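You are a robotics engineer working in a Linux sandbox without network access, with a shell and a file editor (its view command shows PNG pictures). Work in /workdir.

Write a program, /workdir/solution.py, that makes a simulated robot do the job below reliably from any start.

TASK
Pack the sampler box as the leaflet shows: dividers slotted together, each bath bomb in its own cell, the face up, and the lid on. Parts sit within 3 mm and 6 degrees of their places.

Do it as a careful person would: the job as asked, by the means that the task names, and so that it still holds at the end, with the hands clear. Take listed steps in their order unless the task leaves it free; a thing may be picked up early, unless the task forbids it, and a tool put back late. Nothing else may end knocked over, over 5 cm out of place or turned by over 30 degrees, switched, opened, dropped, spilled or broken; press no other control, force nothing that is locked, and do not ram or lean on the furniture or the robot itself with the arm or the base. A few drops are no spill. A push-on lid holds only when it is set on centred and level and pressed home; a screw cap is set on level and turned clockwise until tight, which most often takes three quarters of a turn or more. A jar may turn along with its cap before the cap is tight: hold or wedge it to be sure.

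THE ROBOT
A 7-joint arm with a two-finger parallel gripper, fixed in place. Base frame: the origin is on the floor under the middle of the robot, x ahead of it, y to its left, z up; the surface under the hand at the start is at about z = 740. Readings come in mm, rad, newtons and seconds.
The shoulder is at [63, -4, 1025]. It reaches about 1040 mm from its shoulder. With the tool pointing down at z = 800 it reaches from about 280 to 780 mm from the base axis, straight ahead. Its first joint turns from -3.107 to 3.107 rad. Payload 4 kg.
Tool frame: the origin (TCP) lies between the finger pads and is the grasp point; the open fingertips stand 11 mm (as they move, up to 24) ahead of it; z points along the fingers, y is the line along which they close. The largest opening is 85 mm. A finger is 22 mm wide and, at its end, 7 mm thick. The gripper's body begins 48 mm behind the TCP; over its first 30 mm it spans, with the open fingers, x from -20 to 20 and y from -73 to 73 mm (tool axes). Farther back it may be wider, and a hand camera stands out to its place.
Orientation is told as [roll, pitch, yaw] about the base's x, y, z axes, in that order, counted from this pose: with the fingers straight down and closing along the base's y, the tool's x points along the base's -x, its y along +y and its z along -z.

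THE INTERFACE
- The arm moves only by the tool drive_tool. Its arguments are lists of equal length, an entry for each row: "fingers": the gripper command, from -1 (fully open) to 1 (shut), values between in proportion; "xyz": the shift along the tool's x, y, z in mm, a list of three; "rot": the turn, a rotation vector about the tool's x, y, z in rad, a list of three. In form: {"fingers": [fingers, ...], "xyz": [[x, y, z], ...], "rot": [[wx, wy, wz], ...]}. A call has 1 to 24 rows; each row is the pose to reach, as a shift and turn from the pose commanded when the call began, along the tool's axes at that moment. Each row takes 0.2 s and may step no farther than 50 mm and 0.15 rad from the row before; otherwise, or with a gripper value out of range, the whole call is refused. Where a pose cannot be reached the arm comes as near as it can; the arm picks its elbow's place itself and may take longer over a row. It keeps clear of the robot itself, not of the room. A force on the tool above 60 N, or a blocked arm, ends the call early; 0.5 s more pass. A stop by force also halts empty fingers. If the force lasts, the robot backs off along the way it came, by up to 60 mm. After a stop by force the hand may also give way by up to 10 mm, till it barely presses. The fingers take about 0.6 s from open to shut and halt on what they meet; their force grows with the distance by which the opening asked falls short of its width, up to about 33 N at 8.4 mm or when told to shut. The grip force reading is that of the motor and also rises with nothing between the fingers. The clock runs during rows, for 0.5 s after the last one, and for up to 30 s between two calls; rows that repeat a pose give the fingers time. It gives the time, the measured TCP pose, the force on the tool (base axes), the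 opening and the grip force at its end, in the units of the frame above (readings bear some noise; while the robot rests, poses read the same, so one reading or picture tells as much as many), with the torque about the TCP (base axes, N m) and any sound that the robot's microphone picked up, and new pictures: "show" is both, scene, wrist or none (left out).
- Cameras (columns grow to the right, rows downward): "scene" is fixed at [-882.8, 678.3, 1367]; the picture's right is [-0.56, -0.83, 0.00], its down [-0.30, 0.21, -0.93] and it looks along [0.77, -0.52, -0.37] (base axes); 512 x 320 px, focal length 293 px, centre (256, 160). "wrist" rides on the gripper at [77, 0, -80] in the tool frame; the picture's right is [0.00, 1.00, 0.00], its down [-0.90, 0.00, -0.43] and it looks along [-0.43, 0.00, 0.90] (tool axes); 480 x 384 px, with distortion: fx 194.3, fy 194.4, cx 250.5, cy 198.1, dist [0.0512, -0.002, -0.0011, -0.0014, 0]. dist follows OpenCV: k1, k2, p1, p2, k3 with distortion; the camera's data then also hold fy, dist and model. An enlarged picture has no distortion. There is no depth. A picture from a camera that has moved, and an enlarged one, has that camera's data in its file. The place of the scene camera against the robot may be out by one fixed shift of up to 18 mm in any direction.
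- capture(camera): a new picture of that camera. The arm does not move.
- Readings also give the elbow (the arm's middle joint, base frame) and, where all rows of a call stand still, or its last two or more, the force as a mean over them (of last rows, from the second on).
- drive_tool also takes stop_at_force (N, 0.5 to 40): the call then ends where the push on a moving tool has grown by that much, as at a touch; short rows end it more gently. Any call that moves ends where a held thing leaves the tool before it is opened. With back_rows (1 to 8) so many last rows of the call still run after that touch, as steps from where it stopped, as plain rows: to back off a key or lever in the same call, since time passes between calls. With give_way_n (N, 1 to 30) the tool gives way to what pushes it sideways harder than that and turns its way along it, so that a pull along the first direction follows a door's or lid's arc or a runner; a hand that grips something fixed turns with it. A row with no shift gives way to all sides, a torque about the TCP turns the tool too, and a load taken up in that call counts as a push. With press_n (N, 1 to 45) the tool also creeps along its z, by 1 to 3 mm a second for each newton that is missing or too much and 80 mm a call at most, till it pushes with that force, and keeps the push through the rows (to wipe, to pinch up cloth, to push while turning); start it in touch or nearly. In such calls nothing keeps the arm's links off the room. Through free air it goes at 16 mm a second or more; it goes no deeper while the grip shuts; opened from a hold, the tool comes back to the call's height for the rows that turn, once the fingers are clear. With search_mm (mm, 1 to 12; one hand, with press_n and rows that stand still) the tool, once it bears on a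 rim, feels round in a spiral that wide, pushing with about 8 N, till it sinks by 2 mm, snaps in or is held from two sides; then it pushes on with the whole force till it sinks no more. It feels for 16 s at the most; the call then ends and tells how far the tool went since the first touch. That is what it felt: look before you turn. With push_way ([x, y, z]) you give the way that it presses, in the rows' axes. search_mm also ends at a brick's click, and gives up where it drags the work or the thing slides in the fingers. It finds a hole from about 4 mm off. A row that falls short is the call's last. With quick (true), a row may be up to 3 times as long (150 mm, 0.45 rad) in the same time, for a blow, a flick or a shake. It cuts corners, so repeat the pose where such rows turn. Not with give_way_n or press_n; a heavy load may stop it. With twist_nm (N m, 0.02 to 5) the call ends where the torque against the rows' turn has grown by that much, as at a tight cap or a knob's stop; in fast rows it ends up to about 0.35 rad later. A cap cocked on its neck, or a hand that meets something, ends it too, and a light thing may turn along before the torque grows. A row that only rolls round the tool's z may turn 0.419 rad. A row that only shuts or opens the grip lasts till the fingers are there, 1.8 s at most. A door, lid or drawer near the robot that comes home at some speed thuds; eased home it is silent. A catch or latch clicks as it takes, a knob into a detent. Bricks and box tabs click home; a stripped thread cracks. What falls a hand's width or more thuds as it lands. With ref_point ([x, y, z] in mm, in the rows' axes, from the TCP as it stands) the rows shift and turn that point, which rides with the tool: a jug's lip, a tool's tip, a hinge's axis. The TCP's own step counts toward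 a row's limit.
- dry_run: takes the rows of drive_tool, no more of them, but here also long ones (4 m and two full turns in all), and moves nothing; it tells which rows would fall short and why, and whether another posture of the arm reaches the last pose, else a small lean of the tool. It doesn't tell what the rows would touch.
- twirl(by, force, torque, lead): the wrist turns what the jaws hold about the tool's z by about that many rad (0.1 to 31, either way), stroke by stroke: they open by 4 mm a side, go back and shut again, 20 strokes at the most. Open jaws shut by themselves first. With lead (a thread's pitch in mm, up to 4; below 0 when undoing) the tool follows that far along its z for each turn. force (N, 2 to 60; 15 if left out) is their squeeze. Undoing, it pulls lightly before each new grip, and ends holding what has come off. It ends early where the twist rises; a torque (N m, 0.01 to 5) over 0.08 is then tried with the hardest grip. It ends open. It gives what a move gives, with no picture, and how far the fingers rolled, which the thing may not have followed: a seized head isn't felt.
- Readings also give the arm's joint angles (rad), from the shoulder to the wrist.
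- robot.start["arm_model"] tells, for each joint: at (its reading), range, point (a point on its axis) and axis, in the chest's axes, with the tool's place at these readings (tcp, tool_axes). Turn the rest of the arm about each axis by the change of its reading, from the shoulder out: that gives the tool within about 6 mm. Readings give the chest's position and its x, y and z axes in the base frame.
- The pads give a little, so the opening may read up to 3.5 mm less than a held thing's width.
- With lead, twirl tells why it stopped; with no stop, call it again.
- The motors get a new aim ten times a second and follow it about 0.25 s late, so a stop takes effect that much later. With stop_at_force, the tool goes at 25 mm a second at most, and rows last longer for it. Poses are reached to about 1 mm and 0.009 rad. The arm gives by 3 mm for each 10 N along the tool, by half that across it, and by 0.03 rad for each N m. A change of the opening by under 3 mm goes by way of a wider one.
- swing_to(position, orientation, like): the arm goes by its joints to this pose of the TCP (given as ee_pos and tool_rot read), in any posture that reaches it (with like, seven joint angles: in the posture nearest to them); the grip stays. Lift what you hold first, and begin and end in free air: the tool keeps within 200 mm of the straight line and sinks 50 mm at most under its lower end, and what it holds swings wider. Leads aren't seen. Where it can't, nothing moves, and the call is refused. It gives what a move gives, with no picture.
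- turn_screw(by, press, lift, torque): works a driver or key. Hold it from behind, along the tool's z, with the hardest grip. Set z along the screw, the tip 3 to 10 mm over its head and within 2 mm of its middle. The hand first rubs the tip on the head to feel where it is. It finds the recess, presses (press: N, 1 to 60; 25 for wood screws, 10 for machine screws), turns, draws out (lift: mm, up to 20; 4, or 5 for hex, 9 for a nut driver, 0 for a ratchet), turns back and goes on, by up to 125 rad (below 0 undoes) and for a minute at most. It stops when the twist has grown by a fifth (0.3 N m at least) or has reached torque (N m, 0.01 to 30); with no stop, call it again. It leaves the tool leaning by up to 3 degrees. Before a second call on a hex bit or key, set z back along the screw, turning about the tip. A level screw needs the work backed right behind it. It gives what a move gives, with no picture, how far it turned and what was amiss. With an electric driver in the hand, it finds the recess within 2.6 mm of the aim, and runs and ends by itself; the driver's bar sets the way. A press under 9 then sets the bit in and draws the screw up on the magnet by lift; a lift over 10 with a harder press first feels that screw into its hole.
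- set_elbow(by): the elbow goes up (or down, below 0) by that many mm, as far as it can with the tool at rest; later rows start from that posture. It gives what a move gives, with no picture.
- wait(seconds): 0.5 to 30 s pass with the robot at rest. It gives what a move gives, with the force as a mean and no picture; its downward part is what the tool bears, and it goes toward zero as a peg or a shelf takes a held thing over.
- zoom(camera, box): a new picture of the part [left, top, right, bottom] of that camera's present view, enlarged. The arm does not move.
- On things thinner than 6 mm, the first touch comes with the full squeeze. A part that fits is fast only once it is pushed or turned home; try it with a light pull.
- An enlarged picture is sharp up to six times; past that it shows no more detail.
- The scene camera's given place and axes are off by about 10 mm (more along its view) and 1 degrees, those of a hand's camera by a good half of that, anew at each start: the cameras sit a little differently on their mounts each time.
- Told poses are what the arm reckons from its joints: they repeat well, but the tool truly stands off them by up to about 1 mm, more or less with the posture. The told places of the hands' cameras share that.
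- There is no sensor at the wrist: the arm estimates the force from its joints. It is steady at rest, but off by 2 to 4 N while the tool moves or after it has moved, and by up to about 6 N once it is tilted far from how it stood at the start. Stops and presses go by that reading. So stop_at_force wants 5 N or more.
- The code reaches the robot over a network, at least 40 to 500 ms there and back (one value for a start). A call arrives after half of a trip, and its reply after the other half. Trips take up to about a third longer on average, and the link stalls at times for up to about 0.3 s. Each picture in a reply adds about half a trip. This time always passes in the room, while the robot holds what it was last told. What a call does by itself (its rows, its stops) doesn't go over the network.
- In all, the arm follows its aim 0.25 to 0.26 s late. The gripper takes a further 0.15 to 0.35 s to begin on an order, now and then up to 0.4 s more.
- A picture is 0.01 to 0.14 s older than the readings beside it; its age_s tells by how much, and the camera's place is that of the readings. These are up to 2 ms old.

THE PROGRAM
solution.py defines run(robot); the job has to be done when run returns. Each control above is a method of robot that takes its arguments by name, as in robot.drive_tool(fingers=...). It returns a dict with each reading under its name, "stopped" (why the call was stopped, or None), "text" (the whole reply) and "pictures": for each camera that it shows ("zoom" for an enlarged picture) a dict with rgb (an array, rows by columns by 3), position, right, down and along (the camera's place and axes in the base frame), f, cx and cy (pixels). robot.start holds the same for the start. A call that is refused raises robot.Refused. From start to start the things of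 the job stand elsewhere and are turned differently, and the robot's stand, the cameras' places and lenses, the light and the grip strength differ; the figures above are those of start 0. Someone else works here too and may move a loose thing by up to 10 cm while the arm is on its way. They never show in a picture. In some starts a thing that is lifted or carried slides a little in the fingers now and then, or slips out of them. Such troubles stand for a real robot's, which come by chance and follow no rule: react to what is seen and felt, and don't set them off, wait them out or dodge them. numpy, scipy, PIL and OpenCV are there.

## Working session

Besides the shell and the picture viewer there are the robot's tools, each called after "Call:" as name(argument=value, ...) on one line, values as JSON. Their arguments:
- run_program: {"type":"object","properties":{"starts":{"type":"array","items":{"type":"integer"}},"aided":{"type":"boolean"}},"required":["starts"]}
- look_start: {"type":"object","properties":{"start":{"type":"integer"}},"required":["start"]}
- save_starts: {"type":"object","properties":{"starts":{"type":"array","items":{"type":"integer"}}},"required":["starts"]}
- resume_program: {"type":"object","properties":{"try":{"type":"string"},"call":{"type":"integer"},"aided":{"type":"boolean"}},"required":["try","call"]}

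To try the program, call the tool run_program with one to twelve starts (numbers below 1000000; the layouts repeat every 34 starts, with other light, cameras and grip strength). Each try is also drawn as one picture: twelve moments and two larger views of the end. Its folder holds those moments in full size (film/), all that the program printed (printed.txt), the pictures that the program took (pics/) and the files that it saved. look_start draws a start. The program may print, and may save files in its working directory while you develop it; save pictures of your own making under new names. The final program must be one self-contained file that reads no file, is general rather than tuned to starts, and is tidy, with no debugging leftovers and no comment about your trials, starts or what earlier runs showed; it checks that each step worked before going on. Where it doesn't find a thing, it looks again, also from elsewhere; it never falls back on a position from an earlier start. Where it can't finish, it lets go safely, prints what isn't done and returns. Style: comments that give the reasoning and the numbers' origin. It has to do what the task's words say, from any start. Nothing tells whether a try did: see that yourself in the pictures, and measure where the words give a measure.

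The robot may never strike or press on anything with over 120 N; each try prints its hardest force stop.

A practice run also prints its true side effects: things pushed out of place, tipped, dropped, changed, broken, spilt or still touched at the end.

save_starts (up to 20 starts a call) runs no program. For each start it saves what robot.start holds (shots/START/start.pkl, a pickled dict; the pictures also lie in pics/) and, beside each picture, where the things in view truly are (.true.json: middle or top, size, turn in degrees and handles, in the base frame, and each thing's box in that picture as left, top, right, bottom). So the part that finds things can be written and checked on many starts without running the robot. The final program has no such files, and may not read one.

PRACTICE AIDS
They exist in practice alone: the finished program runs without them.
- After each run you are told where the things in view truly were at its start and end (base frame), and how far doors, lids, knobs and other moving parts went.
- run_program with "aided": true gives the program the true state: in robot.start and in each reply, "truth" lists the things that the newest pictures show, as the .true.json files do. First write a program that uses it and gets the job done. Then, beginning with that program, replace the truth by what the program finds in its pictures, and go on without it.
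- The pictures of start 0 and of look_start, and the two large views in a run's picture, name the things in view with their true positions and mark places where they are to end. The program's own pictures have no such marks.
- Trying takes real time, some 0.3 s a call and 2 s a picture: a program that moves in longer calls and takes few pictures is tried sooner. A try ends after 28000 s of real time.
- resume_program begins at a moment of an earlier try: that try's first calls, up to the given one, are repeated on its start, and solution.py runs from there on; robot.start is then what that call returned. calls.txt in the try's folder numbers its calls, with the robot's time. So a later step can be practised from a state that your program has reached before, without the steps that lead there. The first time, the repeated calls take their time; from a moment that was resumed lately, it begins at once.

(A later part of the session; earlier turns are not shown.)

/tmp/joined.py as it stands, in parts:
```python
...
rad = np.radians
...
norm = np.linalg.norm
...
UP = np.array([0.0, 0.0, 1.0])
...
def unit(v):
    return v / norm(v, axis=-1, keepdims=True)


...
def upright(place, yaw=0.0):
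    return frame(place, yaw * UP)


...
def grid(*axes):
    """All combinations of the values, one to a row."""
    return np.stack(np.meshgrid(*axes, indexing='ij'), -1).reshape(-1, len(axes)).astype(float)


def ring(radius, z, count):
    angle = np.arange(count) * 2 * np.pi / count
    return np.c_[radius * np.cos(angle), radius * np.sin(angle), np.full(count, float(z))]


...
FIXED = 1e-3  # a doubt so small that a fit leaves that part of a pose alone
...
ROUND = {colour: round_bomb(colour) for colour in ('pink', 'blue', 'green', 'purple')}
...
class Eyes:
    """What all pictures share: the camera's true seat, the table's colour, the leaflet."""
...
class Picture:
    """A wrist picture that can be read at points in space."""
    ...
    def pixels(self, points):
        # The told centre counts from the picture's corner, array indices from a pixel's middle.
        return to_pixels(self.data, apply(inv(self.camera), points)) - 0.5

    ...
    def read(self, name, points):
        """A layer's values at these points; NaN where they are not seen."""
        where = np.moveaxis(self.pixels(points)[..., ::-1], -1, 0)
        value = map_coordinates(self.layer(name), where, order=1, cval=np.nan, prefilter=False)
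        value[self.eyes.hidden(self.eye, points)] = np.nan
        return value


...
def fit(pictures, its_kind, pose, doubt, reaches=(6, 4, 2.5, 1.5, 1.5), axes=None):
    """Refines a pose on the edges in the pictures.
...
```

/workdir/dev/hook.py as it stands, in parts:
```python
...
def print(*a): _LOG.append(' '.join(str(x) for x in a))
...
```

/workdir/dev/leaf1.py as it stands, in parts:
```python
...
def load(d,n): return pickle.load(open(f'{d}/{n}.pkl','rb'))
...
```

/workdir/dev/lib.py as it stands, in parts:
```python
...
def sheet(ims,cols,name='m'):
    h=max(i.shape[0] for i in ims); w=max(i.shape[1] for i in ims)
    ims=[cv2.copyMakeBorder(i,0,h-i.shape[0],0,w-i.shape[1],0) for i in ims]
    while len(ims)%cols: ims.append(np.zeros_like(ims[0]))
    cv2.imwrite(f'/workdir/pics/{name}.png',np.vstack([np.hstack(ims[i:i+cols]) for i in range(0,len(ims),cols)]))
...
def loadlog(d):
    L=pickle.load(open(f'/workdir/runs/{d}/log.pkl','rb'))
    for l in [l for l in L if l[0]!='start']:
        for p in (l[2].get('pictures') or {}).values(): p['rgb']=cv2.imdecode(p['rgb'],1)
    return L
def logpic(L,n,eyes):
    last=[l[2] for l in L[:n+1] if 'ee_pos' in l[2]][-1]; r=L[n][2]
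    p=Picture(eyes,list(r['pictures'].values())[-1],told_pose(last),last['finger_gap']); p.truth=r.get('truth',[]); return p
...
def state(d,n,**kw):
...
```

View /workdir/pics/m.png

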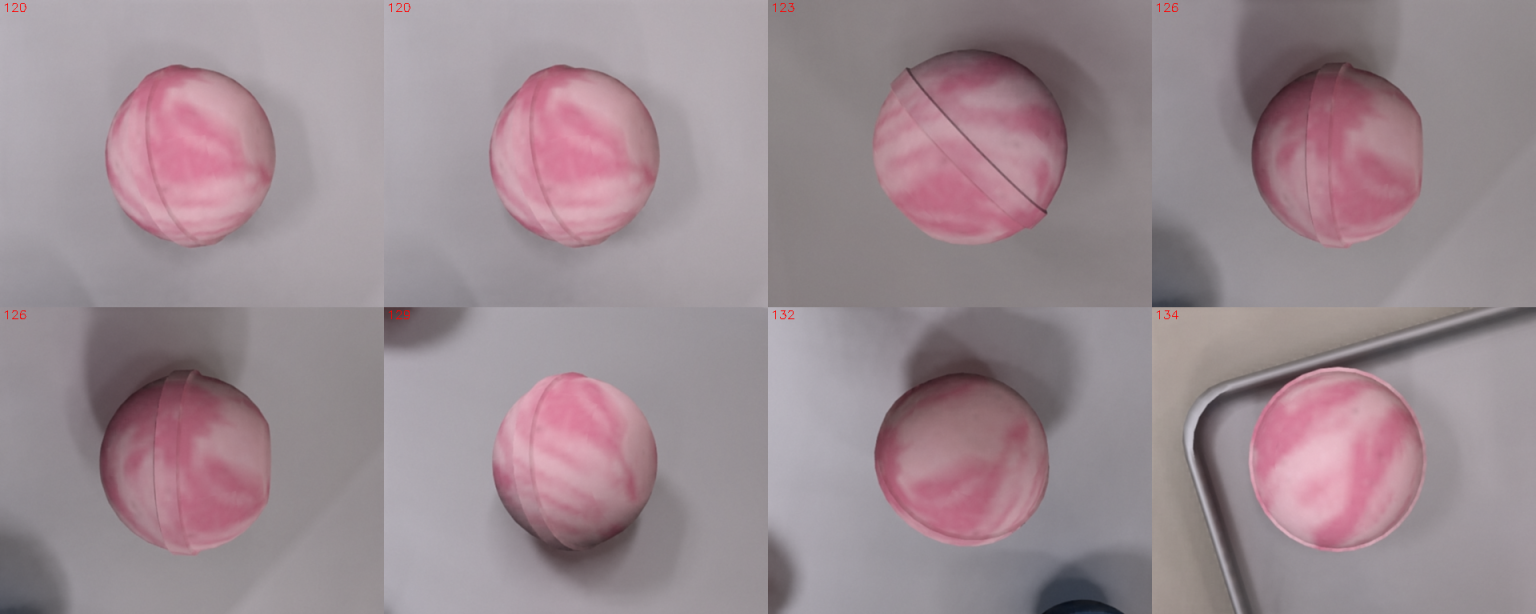

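```bash
cd /workdir && cat > dev/belt.py <<'E'
exec(open('/workdir/dev/lib.py').read())
import re
S=[]
for d in ['020_start5']+['021_start%d'%i for i in (0,1,2,3,4,6,7,8)]:
    L=loadlog(d); p=state(d,1000)
    for line in open(f'/workdir/runs/{d}/log.txt'):
        m=re.match(r'\s+\[(\d+)\] examine fit (\w+) bath bomb \((\S+) (\S+) (\S+)\|.*share (\S+) .*tilt (\S+)',line)
        if m and m[2]!='face':
            n=int(m[1]); pic=logpic(L,n,p.eyes); S.append((d,n,m[2],pic.data,pic.hand,pic.gap,p.eyes.mount,p.eyes.neutral,np.array(m.group(3,4,5),float),m[7],m[6]))
L=loadlog('028_start0'); p=state('021_start0',117); o=len(L)-139
for n,pt,t in [(k,(240,423.5,743),'122') for k in (120,123,126,129,132)]+[(k,(148,409,744),'0') for k in (134,138)]:
    pic=logpic(L,n,p.eyes); q,sh=fit([pic],ROUND['pink'],upright(pt),(10,10,3,FIXED,FIXED,FIXED))
    S.append(('028',n,'pink',pic.data,pic.hand,pic.gap,p.eyes.mount,p.eyes.neutral,q[:3,3],t,'%.2f'%sh))
pickle.dump(S,open('/workdir/dev/belt.pkl','wb')); print(len(S),[(s[0],s[1],s[-2],s[-1]) for s in S if s[-2] not in ('0','None')])
E
python3 dev/belt.py; grep -h "examine fit" runs/021_start0/log.txt | tail -8 | cut -c1-170
```

```text
    [109] examine fit pink bath bomb (105.6 499.3 741.0|0.0 t0.0) moved [-3.4 -0.7 -1.3] share 1.00 err [-1.4 -0.7  1. ] yaw -79.0 tilt 0
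    [119] examine fit pink bath bomb (239.7 423.6 734.9|-0.0 t0.0) moved [ 0.2  2.9 -7.3] share 1.00 err [-0.3  0.6 -7.1] yaw -89.0 tilt 122
    [124] examine fit pink bath bomb (239.8 423.6 735.5|-0.0 t0.0) moved [ 0.1  3.  -6.8] share 1.00 err [-0.2  0.6 -6.5] yaw -89.0 tilt 122
    [142] examine fit pink bath bomb (239.8 423.4 734.9|-0.0 t0.0) moved [ 1.8  4.4 -7.4] share 1.00 err [-0.2  0.4 -7.1] yaw -89.0 tilt 122
    [147] examine fit pink bath bomb (239.5 423.4 735.2|-0.0 t0.0) moved [-0.3  3.  -7.1] share 1.00 err [-0.5  0.4 -6.8] yaw -89.0 tilt 122
    [152] examine fit pink bath bomb (239.6 423.5 735.3|-0.0 t0.0) moved [ 0.1  3.1 -7. ] share 1.00 err [-0.4  0.5 -6.7] yaw -89.0 tilt 122
    [182] examine fit pink bath bomb (441.3 313.7 735.5|-0.0 t0.0) moved [ 2.3  2.7 -6.8] share 1.00 err [-0.7  0.7 -6.5] yaw -101.0 tilt 122
    [185] examine fit pink bath bomb (440.7 313.9 735.5|-0.0 t0.0) moved [-0.5  3.2 -6.8] share 1.00 err [-1.3  0.9 -6.5] yaw -101.0 tilt 122Traceback (most recent call last):
  File "/workdir/dev/belt.py", line 6, in <module>
    for line in open(f'/workdir/runs/{d}/log.txt'):
                ~~~~^^^^^^^^^^^^^^^^^^^^^^^^^^^^^^
FileNotFoundError: [Errno 2] No such file or directory: '/workdir/runs/020_start5/log.txt'
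```

```bash
cd /workdir && sed -i "s/\['020_start5'\]+//" dev/belt.py && python3 dev/belt.py
cat > dev/belt2.py <<'E'
exec(open('/workdir/dev/lib.py').read())
S=pickle.load(open('/workdir/dev/belt.pkl','rb'))
def belt(picture, centre):
    axes = Rotation.from_euler('ZY', rad(grid(range(0, 360, 3), range(30, 91, 3)))).as_matrix()
    light=picture.light; s=0.5*picture.data['f']/norm(centre-picture.eye)
    line=np.abs(light-cv2.GaussianBlur(light,(0,0),s))/light
    picture.layers['line']=cv2.GaussianBlur(line,(0,0),s*0.5)
    view=unit(picture.eye-centre)
    best=[]
    for off in np.arange(-3.5,3.6,0.5):
        P=ring(np.sqrt(19.4**2-off**2),off,48)@axes.transpose(0,2,1)
        seen=P@view/19.4>0.4
        v=np.where(seen,picture.read('line',P+centre),np.nan)
        n=seen.sum(1); v=np.sort(v,1)
        sc=np.where(n>=12,v[np.arange(len(v)),n//4],0)
        best.append(sc)
    best=np.array(best); i,j=np.unravel_index(np.nanargmax(best),best.shape)
    return best[i,j],axes[j][:,2],np.arange(-3.5,3.6,0.5)[i],np.median(best[best>0])
out=[]
for d,n,c,data,hand,gap,mount,neutral,pt,t,sh in S:
    e=Eyes(); e.mount=mount; e.neutral=neutral; pic=Picture(e,data,hand,gap)
    t0=time.time(); sc,ax,off,med=belt(pic,pt+17*UP)
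    out.append((sc/med,'%s %d %s tilt %s sh %s: %.4f x%.1f axis tilt %.0f az %.0f off %.1f slant %.0f z %.1f'%(d[-6:],n,c,t,sh,sc,sc/med,np.degrees(np.arccos(ax[2])),np.degrees(np.arctan2(ax[1],ax[0])),off,np.degrees(np.arccos(unit(pic.eye-pt)[2])),pt[2])))
print(time.time()-t0)
for o in sorted(out)[::-1][:34]: print(o[1])
print([round(o[0],1) for o in sorted(out)[::-1][34:] if 'tilt 0 ' not in o[1]])
E
python3 dev/belt2.py
```

```text
88 [('021_start0', 119, '122', '1.00'), ('021_start0', 124, '122', '1.00'), ('021_start0', 142, '122', '1.00'), ('021_start0', 147, '122', '1.00'), ('021_start0', 152, '122', '1.00'), ('021_start0', 182, '122', '1.00'), ('021_start0', 185, '122', '1.00'), ('021_start7', 302, '6', '1.00'), ('021_start7', 311, '7', '1.00'), ('028', 120, '122', '1.00'), ('028', 123, '122', '0.98'), ('028', 126, '122', '0.84'), ('028', 129, '122', '0.83'), ('028', 132, '122', '0.87')]
0.12399101257324219
028 123 pink tilt 122 sh 0.98: 0.0537 x14.2 axis tilt 60 az 42 off -2.5 slant 33 z 743.0
028 138 pink tilt 0 sh 1.00: 0.0336 x13.7 axis tilt 30 az -138 off 3.5 slant 33 z 744.1
028 132 pink tilt 122 sh 0.87: 0.0393 x13.6 axis tilt 30 az 99 off 3.5 slant 29 z 745.6
028 126 pink tilt 122 sh 0.84: 0.0383 x11.4 axis tilt 33 az 123 off 3.5 slant 35 z 742.0
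start7 311 blue tilt 7 sh 1.00: 0.0257 x9.1 axis tilt 36 az -174 off -1.0 slant 2 z 744.5
start1 155 green tilt 0 sh 1.00: 0.0292 x8.9 axis tilt 42 az 21 off -3.0 slant 3 z 744.9
start3 258 green tilt 0 sh 0.97: 0.0142 x8.6 axis tilt 36 az 15 off 0.5 slant 7 z 740.3
start1 171 green tilt 0 sh 1.00: 0.0260 x8.6 axis tilt 30 az 18 off 1.0 slant 2 z 744.7
start7 302 blue tilt 6 sh 1.00: 0.0235 x8.3 axis tilt 45 az -165 off -3.5 slant 2 z 744.4
start1 133 green tilt 0 sh 1.00: 0.0266 x8.2 axis tilt 36 az 24 off -1.0 slant 3 z 745.0
start1 152 green tilt 0 sh 1.00: 0.0265 x8.1 axis tilt 45 az 21 off -3.5 slant 3 z 744.9
start1 149 green tilt 0 sh 0.97: 0.0263 x8.0 axis tilt 42 az 18 off -2.5 slant 2 z 744.7
start1 174 green tilt 0 sh 0.97: 0.0234 x7.7 axis tilt 33 az 15 off 0.0 slant 3 z 744.7
028 134 pink tilt 0 sh 1.00: 0.0157 x7.5 axis tilt 45 az -54 off -2.5 slant 1 z 743.6
028 120 pink tilt 122 sh 1.00: 0.0186 x7.5 axis tilt 60 az 42 off 1.0 slant 1 z 737.2
start1 113 green tilt 0 sh 0.97: 0.0121 x7.4 axis tilt 33 az 165 off 0.0 slant 1 z 740.3
start1 130 green tilt 0 sh 0.97: 0.0250 x7.4 axis tilt 33 az 24 off -0.5 slant 3 z 745.2
start7 264 blue tilt 0 sh 1.00: 0.0218 x7.2 axis tilt 30 az 96 off 0.5 slant 2 z 744.7
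start3 161 pink tilt 0 sh 1.00: 0.0143 x7.1 axis tilt 39 az -36 off -0.5 slant 4 z 741.5
start8 164 green tilt 0 sh 0.94: 0.0196 x7.0 axis tilt 30 az -135 off 1.5 slant 2 z 744.1
start2 120 green tilt 0 sh 1.00: 0.0112 x6.8 axis tilt 51 az 165 off 0.5 slant 2 z 742.0
start2 221 pink tilt 0 sh 1.00: 0.0145 x6.8 axis tilt 33 az 96 off 0.0 slant 1 z 739.5
start0 109 pink tilt 0 sh 1.00: 0.0137 x6.5 axis tilt 36 az 156 off -0.5 slant 1 z 741.0
start2 247 blue tilt 0 sh 1.00: 0.0126 x6.4 axis tilt 30 az 57 off 0.5 slant 3 z 739.5
start3 193 purple tilt 0 sh 1.00: 0.0187 x6.4 axis tilt 33 az -159 off 0.0 slant 2 z 742.1
start6 252 green tilt 0 sh 0.97: 0.0166 x6.3 axis tilt 33 az 42 off 0.0 slant 1 z 740.5
start8 122 blue tilt 0 sh 1.00: 0.0143 x6.2 axis tilt 33 az -42 off 0.5 slant 2 z 742.7
start8 106 pink tilt 0 sh 0.94: 0.0163 x6.2 axis tilt 39 az 111 off -1.5 slant 2 z 741.0
start7 108 pink tilt 0 sh 1.00: 0.0135 x6.2 axis tilt 36 az -168 off -1.0 slant 2 z 741.5
start4 195 green tilt 0 sh 1.00: 0.0186 x6.1 axis tilt 30 az 84 off 0.5 slant 2 z 744.4
start2 136 pink tilt 0 sh 1.00: 0.0138 x6.1 axis tilt 39 az -66 off -1.0 slant 2 z 740.9
start7 245 blue tilt 0 sh 1.00: 0.0139 x6.1 axis tilt 30 az 30 off 1.0 slant 2 z 743.3
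start7 140 blue tilt 0 sh 1.00: 0.0137 x6.1 axis tilt 30 az 36 off 1.0 slant 3 z 743.4
start4 105 pink tilt 0 sh 0.92: 0.0142 x6.0 axis tilt 30 az -174 off 1.5 slant 2 z 740.8
[np.float32(5.3), np.float32(4.7), np.float32(4.1), np.float32(4.0), np.float32(3.7), np.float32(3.5), np.float32(3.5), np.float32(3.5)]
```

```bash
cd /workdir && cat > dev/belt3.py <<'E'
exec(open('/workdir/dev/lib.py').read())
S=pickle.load(open('/workdir/dev/belt.pkl','rb'))
sel=[s for s in S if s[-2]=='122' and s[1] in (119,182,120,129)]+[S[i] for i in (3,20,30,40,50,60,70,75)]
ims=[];rs=[]
for d,n,c,data,hand,gap,mount,neutral,pt,t,sh in sel:
    e=Eyes(); e.mount=mount; e.neutral=neutral; pic=Picture(e,data,hand,gap)
    ce=pt+17*UP; u,v=pic.pixels(ce[None])[0]; k=data['f']/norm(ce-pic.eye); h=int(24*k)
    crop=lambda a:cv2.resize(cv2.getRectSubPix(a,(2*h,2*h),(u,v)),(250,250),interpolation=cv2.INTER_CUBIC)
    g=np.log(data['rgb'].astype(np.float32).mean(2)+8)
    r=cv2.GaussianBlur(g,(0,0),.2*k)-cv2.GaussianBlur(g,(0,0),.45*k)
    a=crop(data['rgb'][:,:,::-1].copy()); cv2.putText(a,f'{d[-2:]} {n} t{t} k{k:.1f}',(2,12),0,.45,(0,0,255))
    ims.append(a); rs.append(cv2.cvtColor(np.clip(128+crop(r)*4000,0,255).astype(np.uint8),cv2.COLOR_GRAY2BGR))
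sheet(ims[:6]+rs[:6]+ims[6:]+rs[6:],6)
E
python3 dev/belt3.py
```

```text
(no output)
```

View /workdir/pics/m.png

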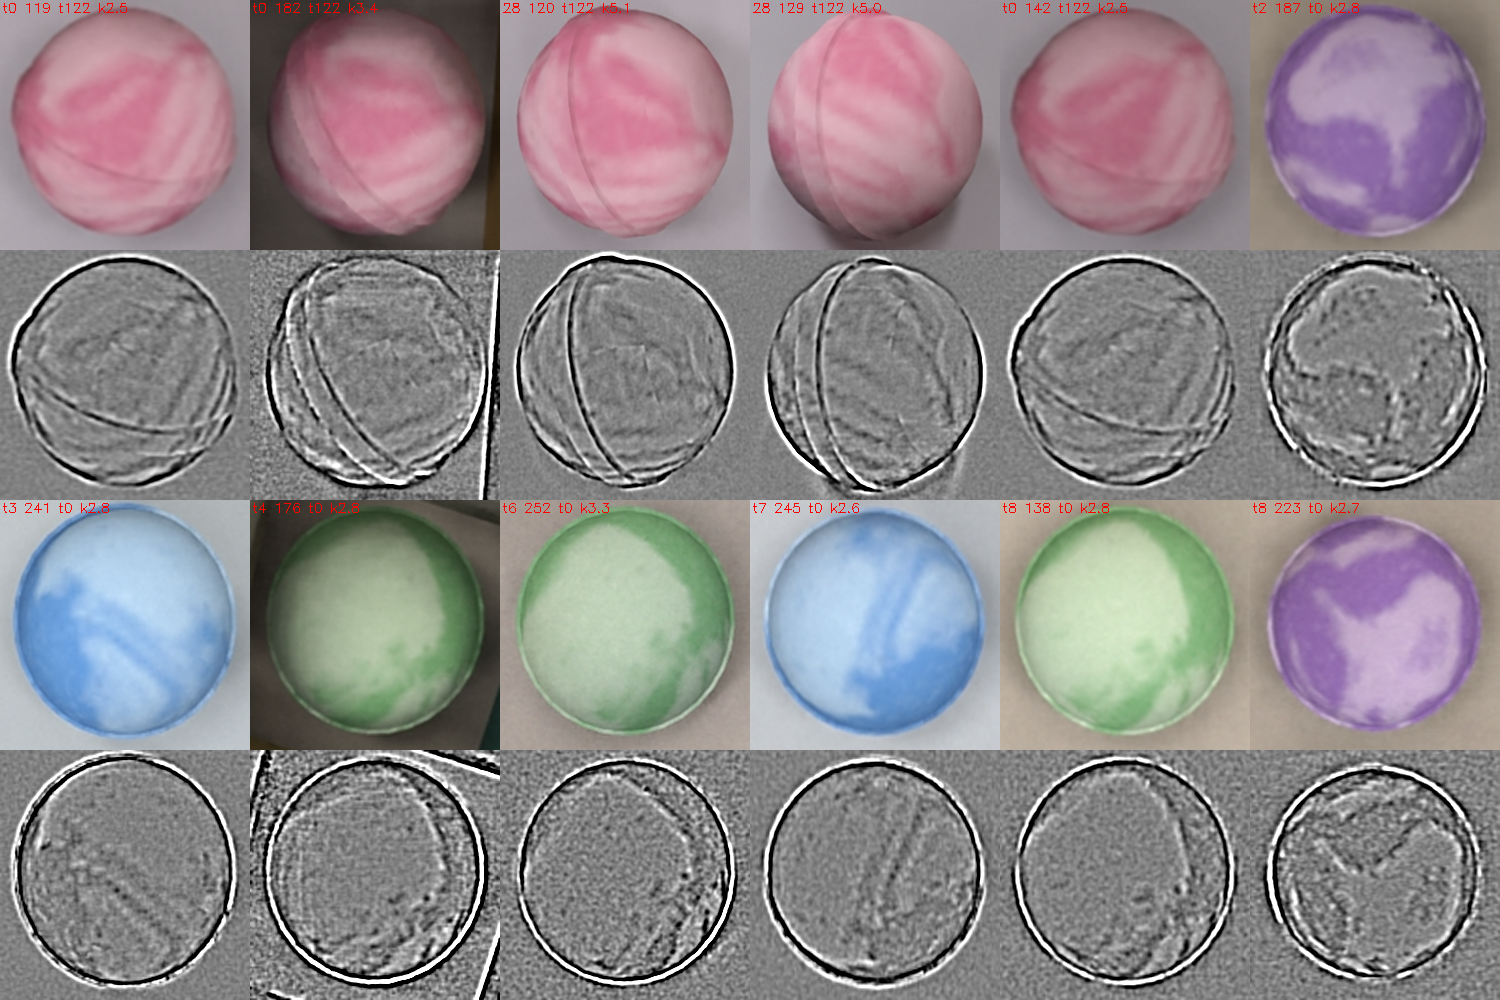

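```bash
cd /workdir && cat > dev/belt2.py <<'E'
exec(open('/workdir/dev/lib.py').read())
S=pickle.load(open('/workdir/dev/belt.pkl','rb'))
def belt(picture, centre,R):
    scale=picture.data['f']/norm(centre-picture.eye)
    g=np.log(picture.data['rgb'].astype(np.float32).mean(2)+8)
    picture.layers['crease']=cv2.GaussianBlur(g,(0,0),.55*scale)-cv2.GaussianBlur(g,(0,0),.25*scale)
    view=unit(picture.eye-centre)
    axes = Rotation.from_euler('ZY', rad(grid(np.arange(0, 360, 2), np.arange(40, 141, 2)))).as_matrix()
    best=[]; offs=(1.5,2,2.5,3,3.5)
    for off in offs:
        P=ring(np.sqrt(R**2-off**2),off,64)@axes.transpose(0,2,1)
        seen=P@view/R>0.6
        v=picture.read('crease',P[seen]+centre)
        V=np.zeros(seen.shape); V[seen]=v
        n=seen.sum(1); m=V.sum(1)/np.maximum(n,1); sd=np.sqrt(np.maximum((V**2).sum(1)/np.maximum(n,1)-m*m,0))
        best.append(np.where(n>=12,np.clip(V/np.median(abs(v)),-3,3).sum(1)/np.maximum(n,16),0))
    best=np.array(best); i,j=np.unravel_index(np.nanargmax(best),best.shape)
    return best[i,j],axes[j][:,2],offs[i]
out=[]
for d,n,c,data,hand,gap,mount,neutral,pt,t,sh in S:
    e=Eyes(); e.mount=mount; e.neutral=neutral; pic=Picture(e,data,hand,gap)
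    t0=time.time(); sc,ax,off=belt(pic,pt+17*UP,19.5)
    out.append((sc,'%s %d %s tilt %s sh %s: %.2f axis tilt %.0f az %.0f off %.1f slant %.0f z %.1f'%(d[-6:],n,c,t,sh,sc,np.degrees(np.arccos(ax[2])),np.degrees(np.arctan2(ax[1],ax[0])),off,np.degrees(np.arccos(unit(pic.eye-pt)[2])),pt[2])))
print(time.time()-t0)
for o in sorted(out)[::-1][:24]: print(o[1])
print([o[1] for o in sorted(out)[::-1][24:] if 'tilt 0 ' not in o[1]])
E
python3 dev/belt2.py
```

```text
0.09162020683288574
028 123 pink tilt 122 sh 0.98: 3.00 axis tilt 124 az -138 off 1.5 slant 33 z 743.0
028 120 pink tilt 122 sh 1.00: 2.87 axis tilt 58 az 44 off 2.0 slant 1 z 737.2
start0 185 pink tilt 122 sh 1.00: 2.83 axis tilt 60 az 32 off 1.5 slant 1 z 735.5
start2 204 green tilt 0 sh 1.00: 2.79 axis tilt 42 az -36 off 3.5 slant 1 z 742.3
028 126 pink tilt 122 sh 0.84: 2.77 axis tilt 122 az -136 off 2.0 slant 35 z 742.0
start0 152 pink tilt 122 sh 1.00: 2.48 axis tilt 54 az 44 off 3.0 slant 1 z 735.3
028 129 pink tilt 122 sh 0.83: 2.42 axis tilt 108 az -132 off 2.5 slant 29 z 740.6
start0 119 pink tilt 122 sh 1.00: 2.32 axis tilt 56 az 44 off 2.5 slant 2 z 734.9
start0 142 pink tilt 122 sh 1.00: 2.31 axis tilt 112 az -136 off 1.5 slant 1 z 734.9
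start3 258 green tilt 0 sh 0.97: 2.22 axis tilt 46 az 76 off 2.5 slant 7 z 740.3
start0 147 pink tilt 122 sh 1.00: 2.21 axis tilt 54 az 44 off 3.0 slant 1 z 735.2
start0 182 pink tilt 122 sh 1.00: 2.17 axis tilt 60 az 30 off 1.5 slant 3 z 735.5
start4 137 green tilt 0 sh 0.94: 2.14 axis tilt 42 az -152 off 3.5 slant 1 z 741.6
start7 124 green tilt 0 sh 1.00: 2.14 axis tilt 122 az 176 off 2.5 slant 2 z 740.4
start8 298 green tilt 0 sh 1.00: 2.12 axis tilt 124 az 136 off 1.5 slant 2 z 741.6
start1 113 green tilt 0 sh 0.97: 2.08 axis tilt 120 az 74 off 3.0 slant 1 z 740.3
start8 138 green tilt 0 sh 1.00: 2.07 axis tilt 48 az 178 off 2.0 slant 3 z 740.3
start6 153 green tilt 0 sh 1.00: 2.02 axis tilt 46 az -22 off 2.5 slant 2 z 741.9
start0 124 pink tilt 122 sh 1.00: 2.00 axis tilt 112 az -136 off 1.5 slant 2 z 735.5
start2 120 green tilt 0 sh 1.00: 1.98 axis tilt 122 az -4 off 2.5 slant 2 z 742.0
start7 213 green tilt 0 sh 1.00: 1.98 axis tilt 46 az -96 off 2.5 slant 2 z 742.1
start3 177 green tilt 0 sh 1.00: 1.97 axis tilt 46 az -68 off 2.0 slant 6 z 740.3
start6 252 green tilt 0 sh 0.97: 1.96 axis tilt 116 az -106 off 3.5 slant 1 z 740.5
start1 130 green tilt 0 sh 0.97: 1.88 axis tilt 122 az 66 off 2.0 slant 3 z 745.2
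['028 132 pink tilt 122 sh 0.87: 1.35 axis tilt 108 az -56 off 2.0 slant 29 z 745.6', 'start7 302 blue tilt 6 sh 1.00: 1.26 axis tilt 94 az 136 off 3.5 slant 2 z 744.4', 'start7 311 blue tilt 7 sh 1.00: 1.00 axis tilt 92 az 128 off 3.5 slant 2 z 744.5']
```

```bash
cd /workdir && sed -i 's/astype(np.float32).mean(2)+8)/astype(np.float32).max(2)+8)/; s/np.clip(V\/np.median(abs(v)),-3,3)/np.clip(V*1000,-12,12)/' dev/belt2.py && python3 dev/belt2.py | head -18; grep -h "pick fit .* bath" runs/021_*/log.txt | grep -v face | awk '{for(i=1;i<=NF;i++) if($i=="share") print $(i+1), $NF}' | sort | head -24 | tr '\n' ';'
```

```text
0.08638739585876465
028 123 pink tilt 122 sh 0.98: 12.00 axis tilt 124 az -138 off 1.5 slant 33 z 743.0
028 120 pink tilt 122 sh 1.00: 11.42 axis tilt 56 az 42 off 2.5 slant 1 z 737.2
028 126 pink tilt 122 sh 0.84: 11.40 axis tilt 122 az -136 off 2.0 slant 35 z 742.0
start0 185 pink tilt 122 sh 1.00: 10.70 axis tilt 60 az 32 off 1.5 slant 1 z 735.5
028 129 pink tilt 122 sh 0.83: 9.73 axis tilt 112 az -134 off 1.5 slant 29 z 740.6
start0 182 pink tilt 122 sh 1.00: 8.24 axis tilt 108 az -148 off 2.5 slant 3 z 735.5
start0 119 pink tilt 122 sh 1.00: 8.17 axis tilt 56 az 44 off 2.5 slant 2 z 734.9
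start0 152 pink tilt 122 sh 1.00: 7.72 axis tilt 54 az 44 off 3.0 slant 1 z 735.3
start0 142 pink tilt 122 sh 1.00: 7.60 axis tilt 112 az -136 off 1.5 slant 1 z 734.9
start0 147 pink tilt 122 sh 1.00: 7.01 axis tilt 112 az -138 off 1.5 slant 1 z 735.2
start2 204 green tilt 0 sh 1.00: 6.77 axis tilt 44 az -36 off 3.0 slant 1 z 742.3
start7 124 green tilt 0 sh 1.00: 6.70 axis tilt 44 az -8 off 2.5 slant 2 z 740.4
start6 153 green tilt 0 sh 1.00: 6.69 axis tilt 44 az -22 off 3.0 slant 2 z 741.9
start3 258 green tilt 0 sh 0.97: 6.47 axis tilt 44 az 68 off 3.5 slant 7 z 740.3
start0 124 pink tilt 122 sh 1.00: 6.38 axis tilt 112 az -138 off 1.5 slant 2 z 735.5
start8 138 green tilt 0 sh 1.00: 6.30 axis tilt 120 az -4 off 2.0 slant 3 z 740.3
start8 298 green tilt 0 sh 1.00: 6.09 axis tilt 124 az 136 off 1.5 slant 2 z 741.6
0.00 0;0.00 0;0.24 122;0.35 122;0.39 122;0.39 122;0.41 122;0.74 0;0.79 0;0.80 7;0.85 0;0.85 0;0.86 0;0.87 0;0.90 0;0.90 0;0.90 6;0.93 0;0.93 0;0.93 0;0.93 0;0.94 0;0.94 0;0.94 0;
```

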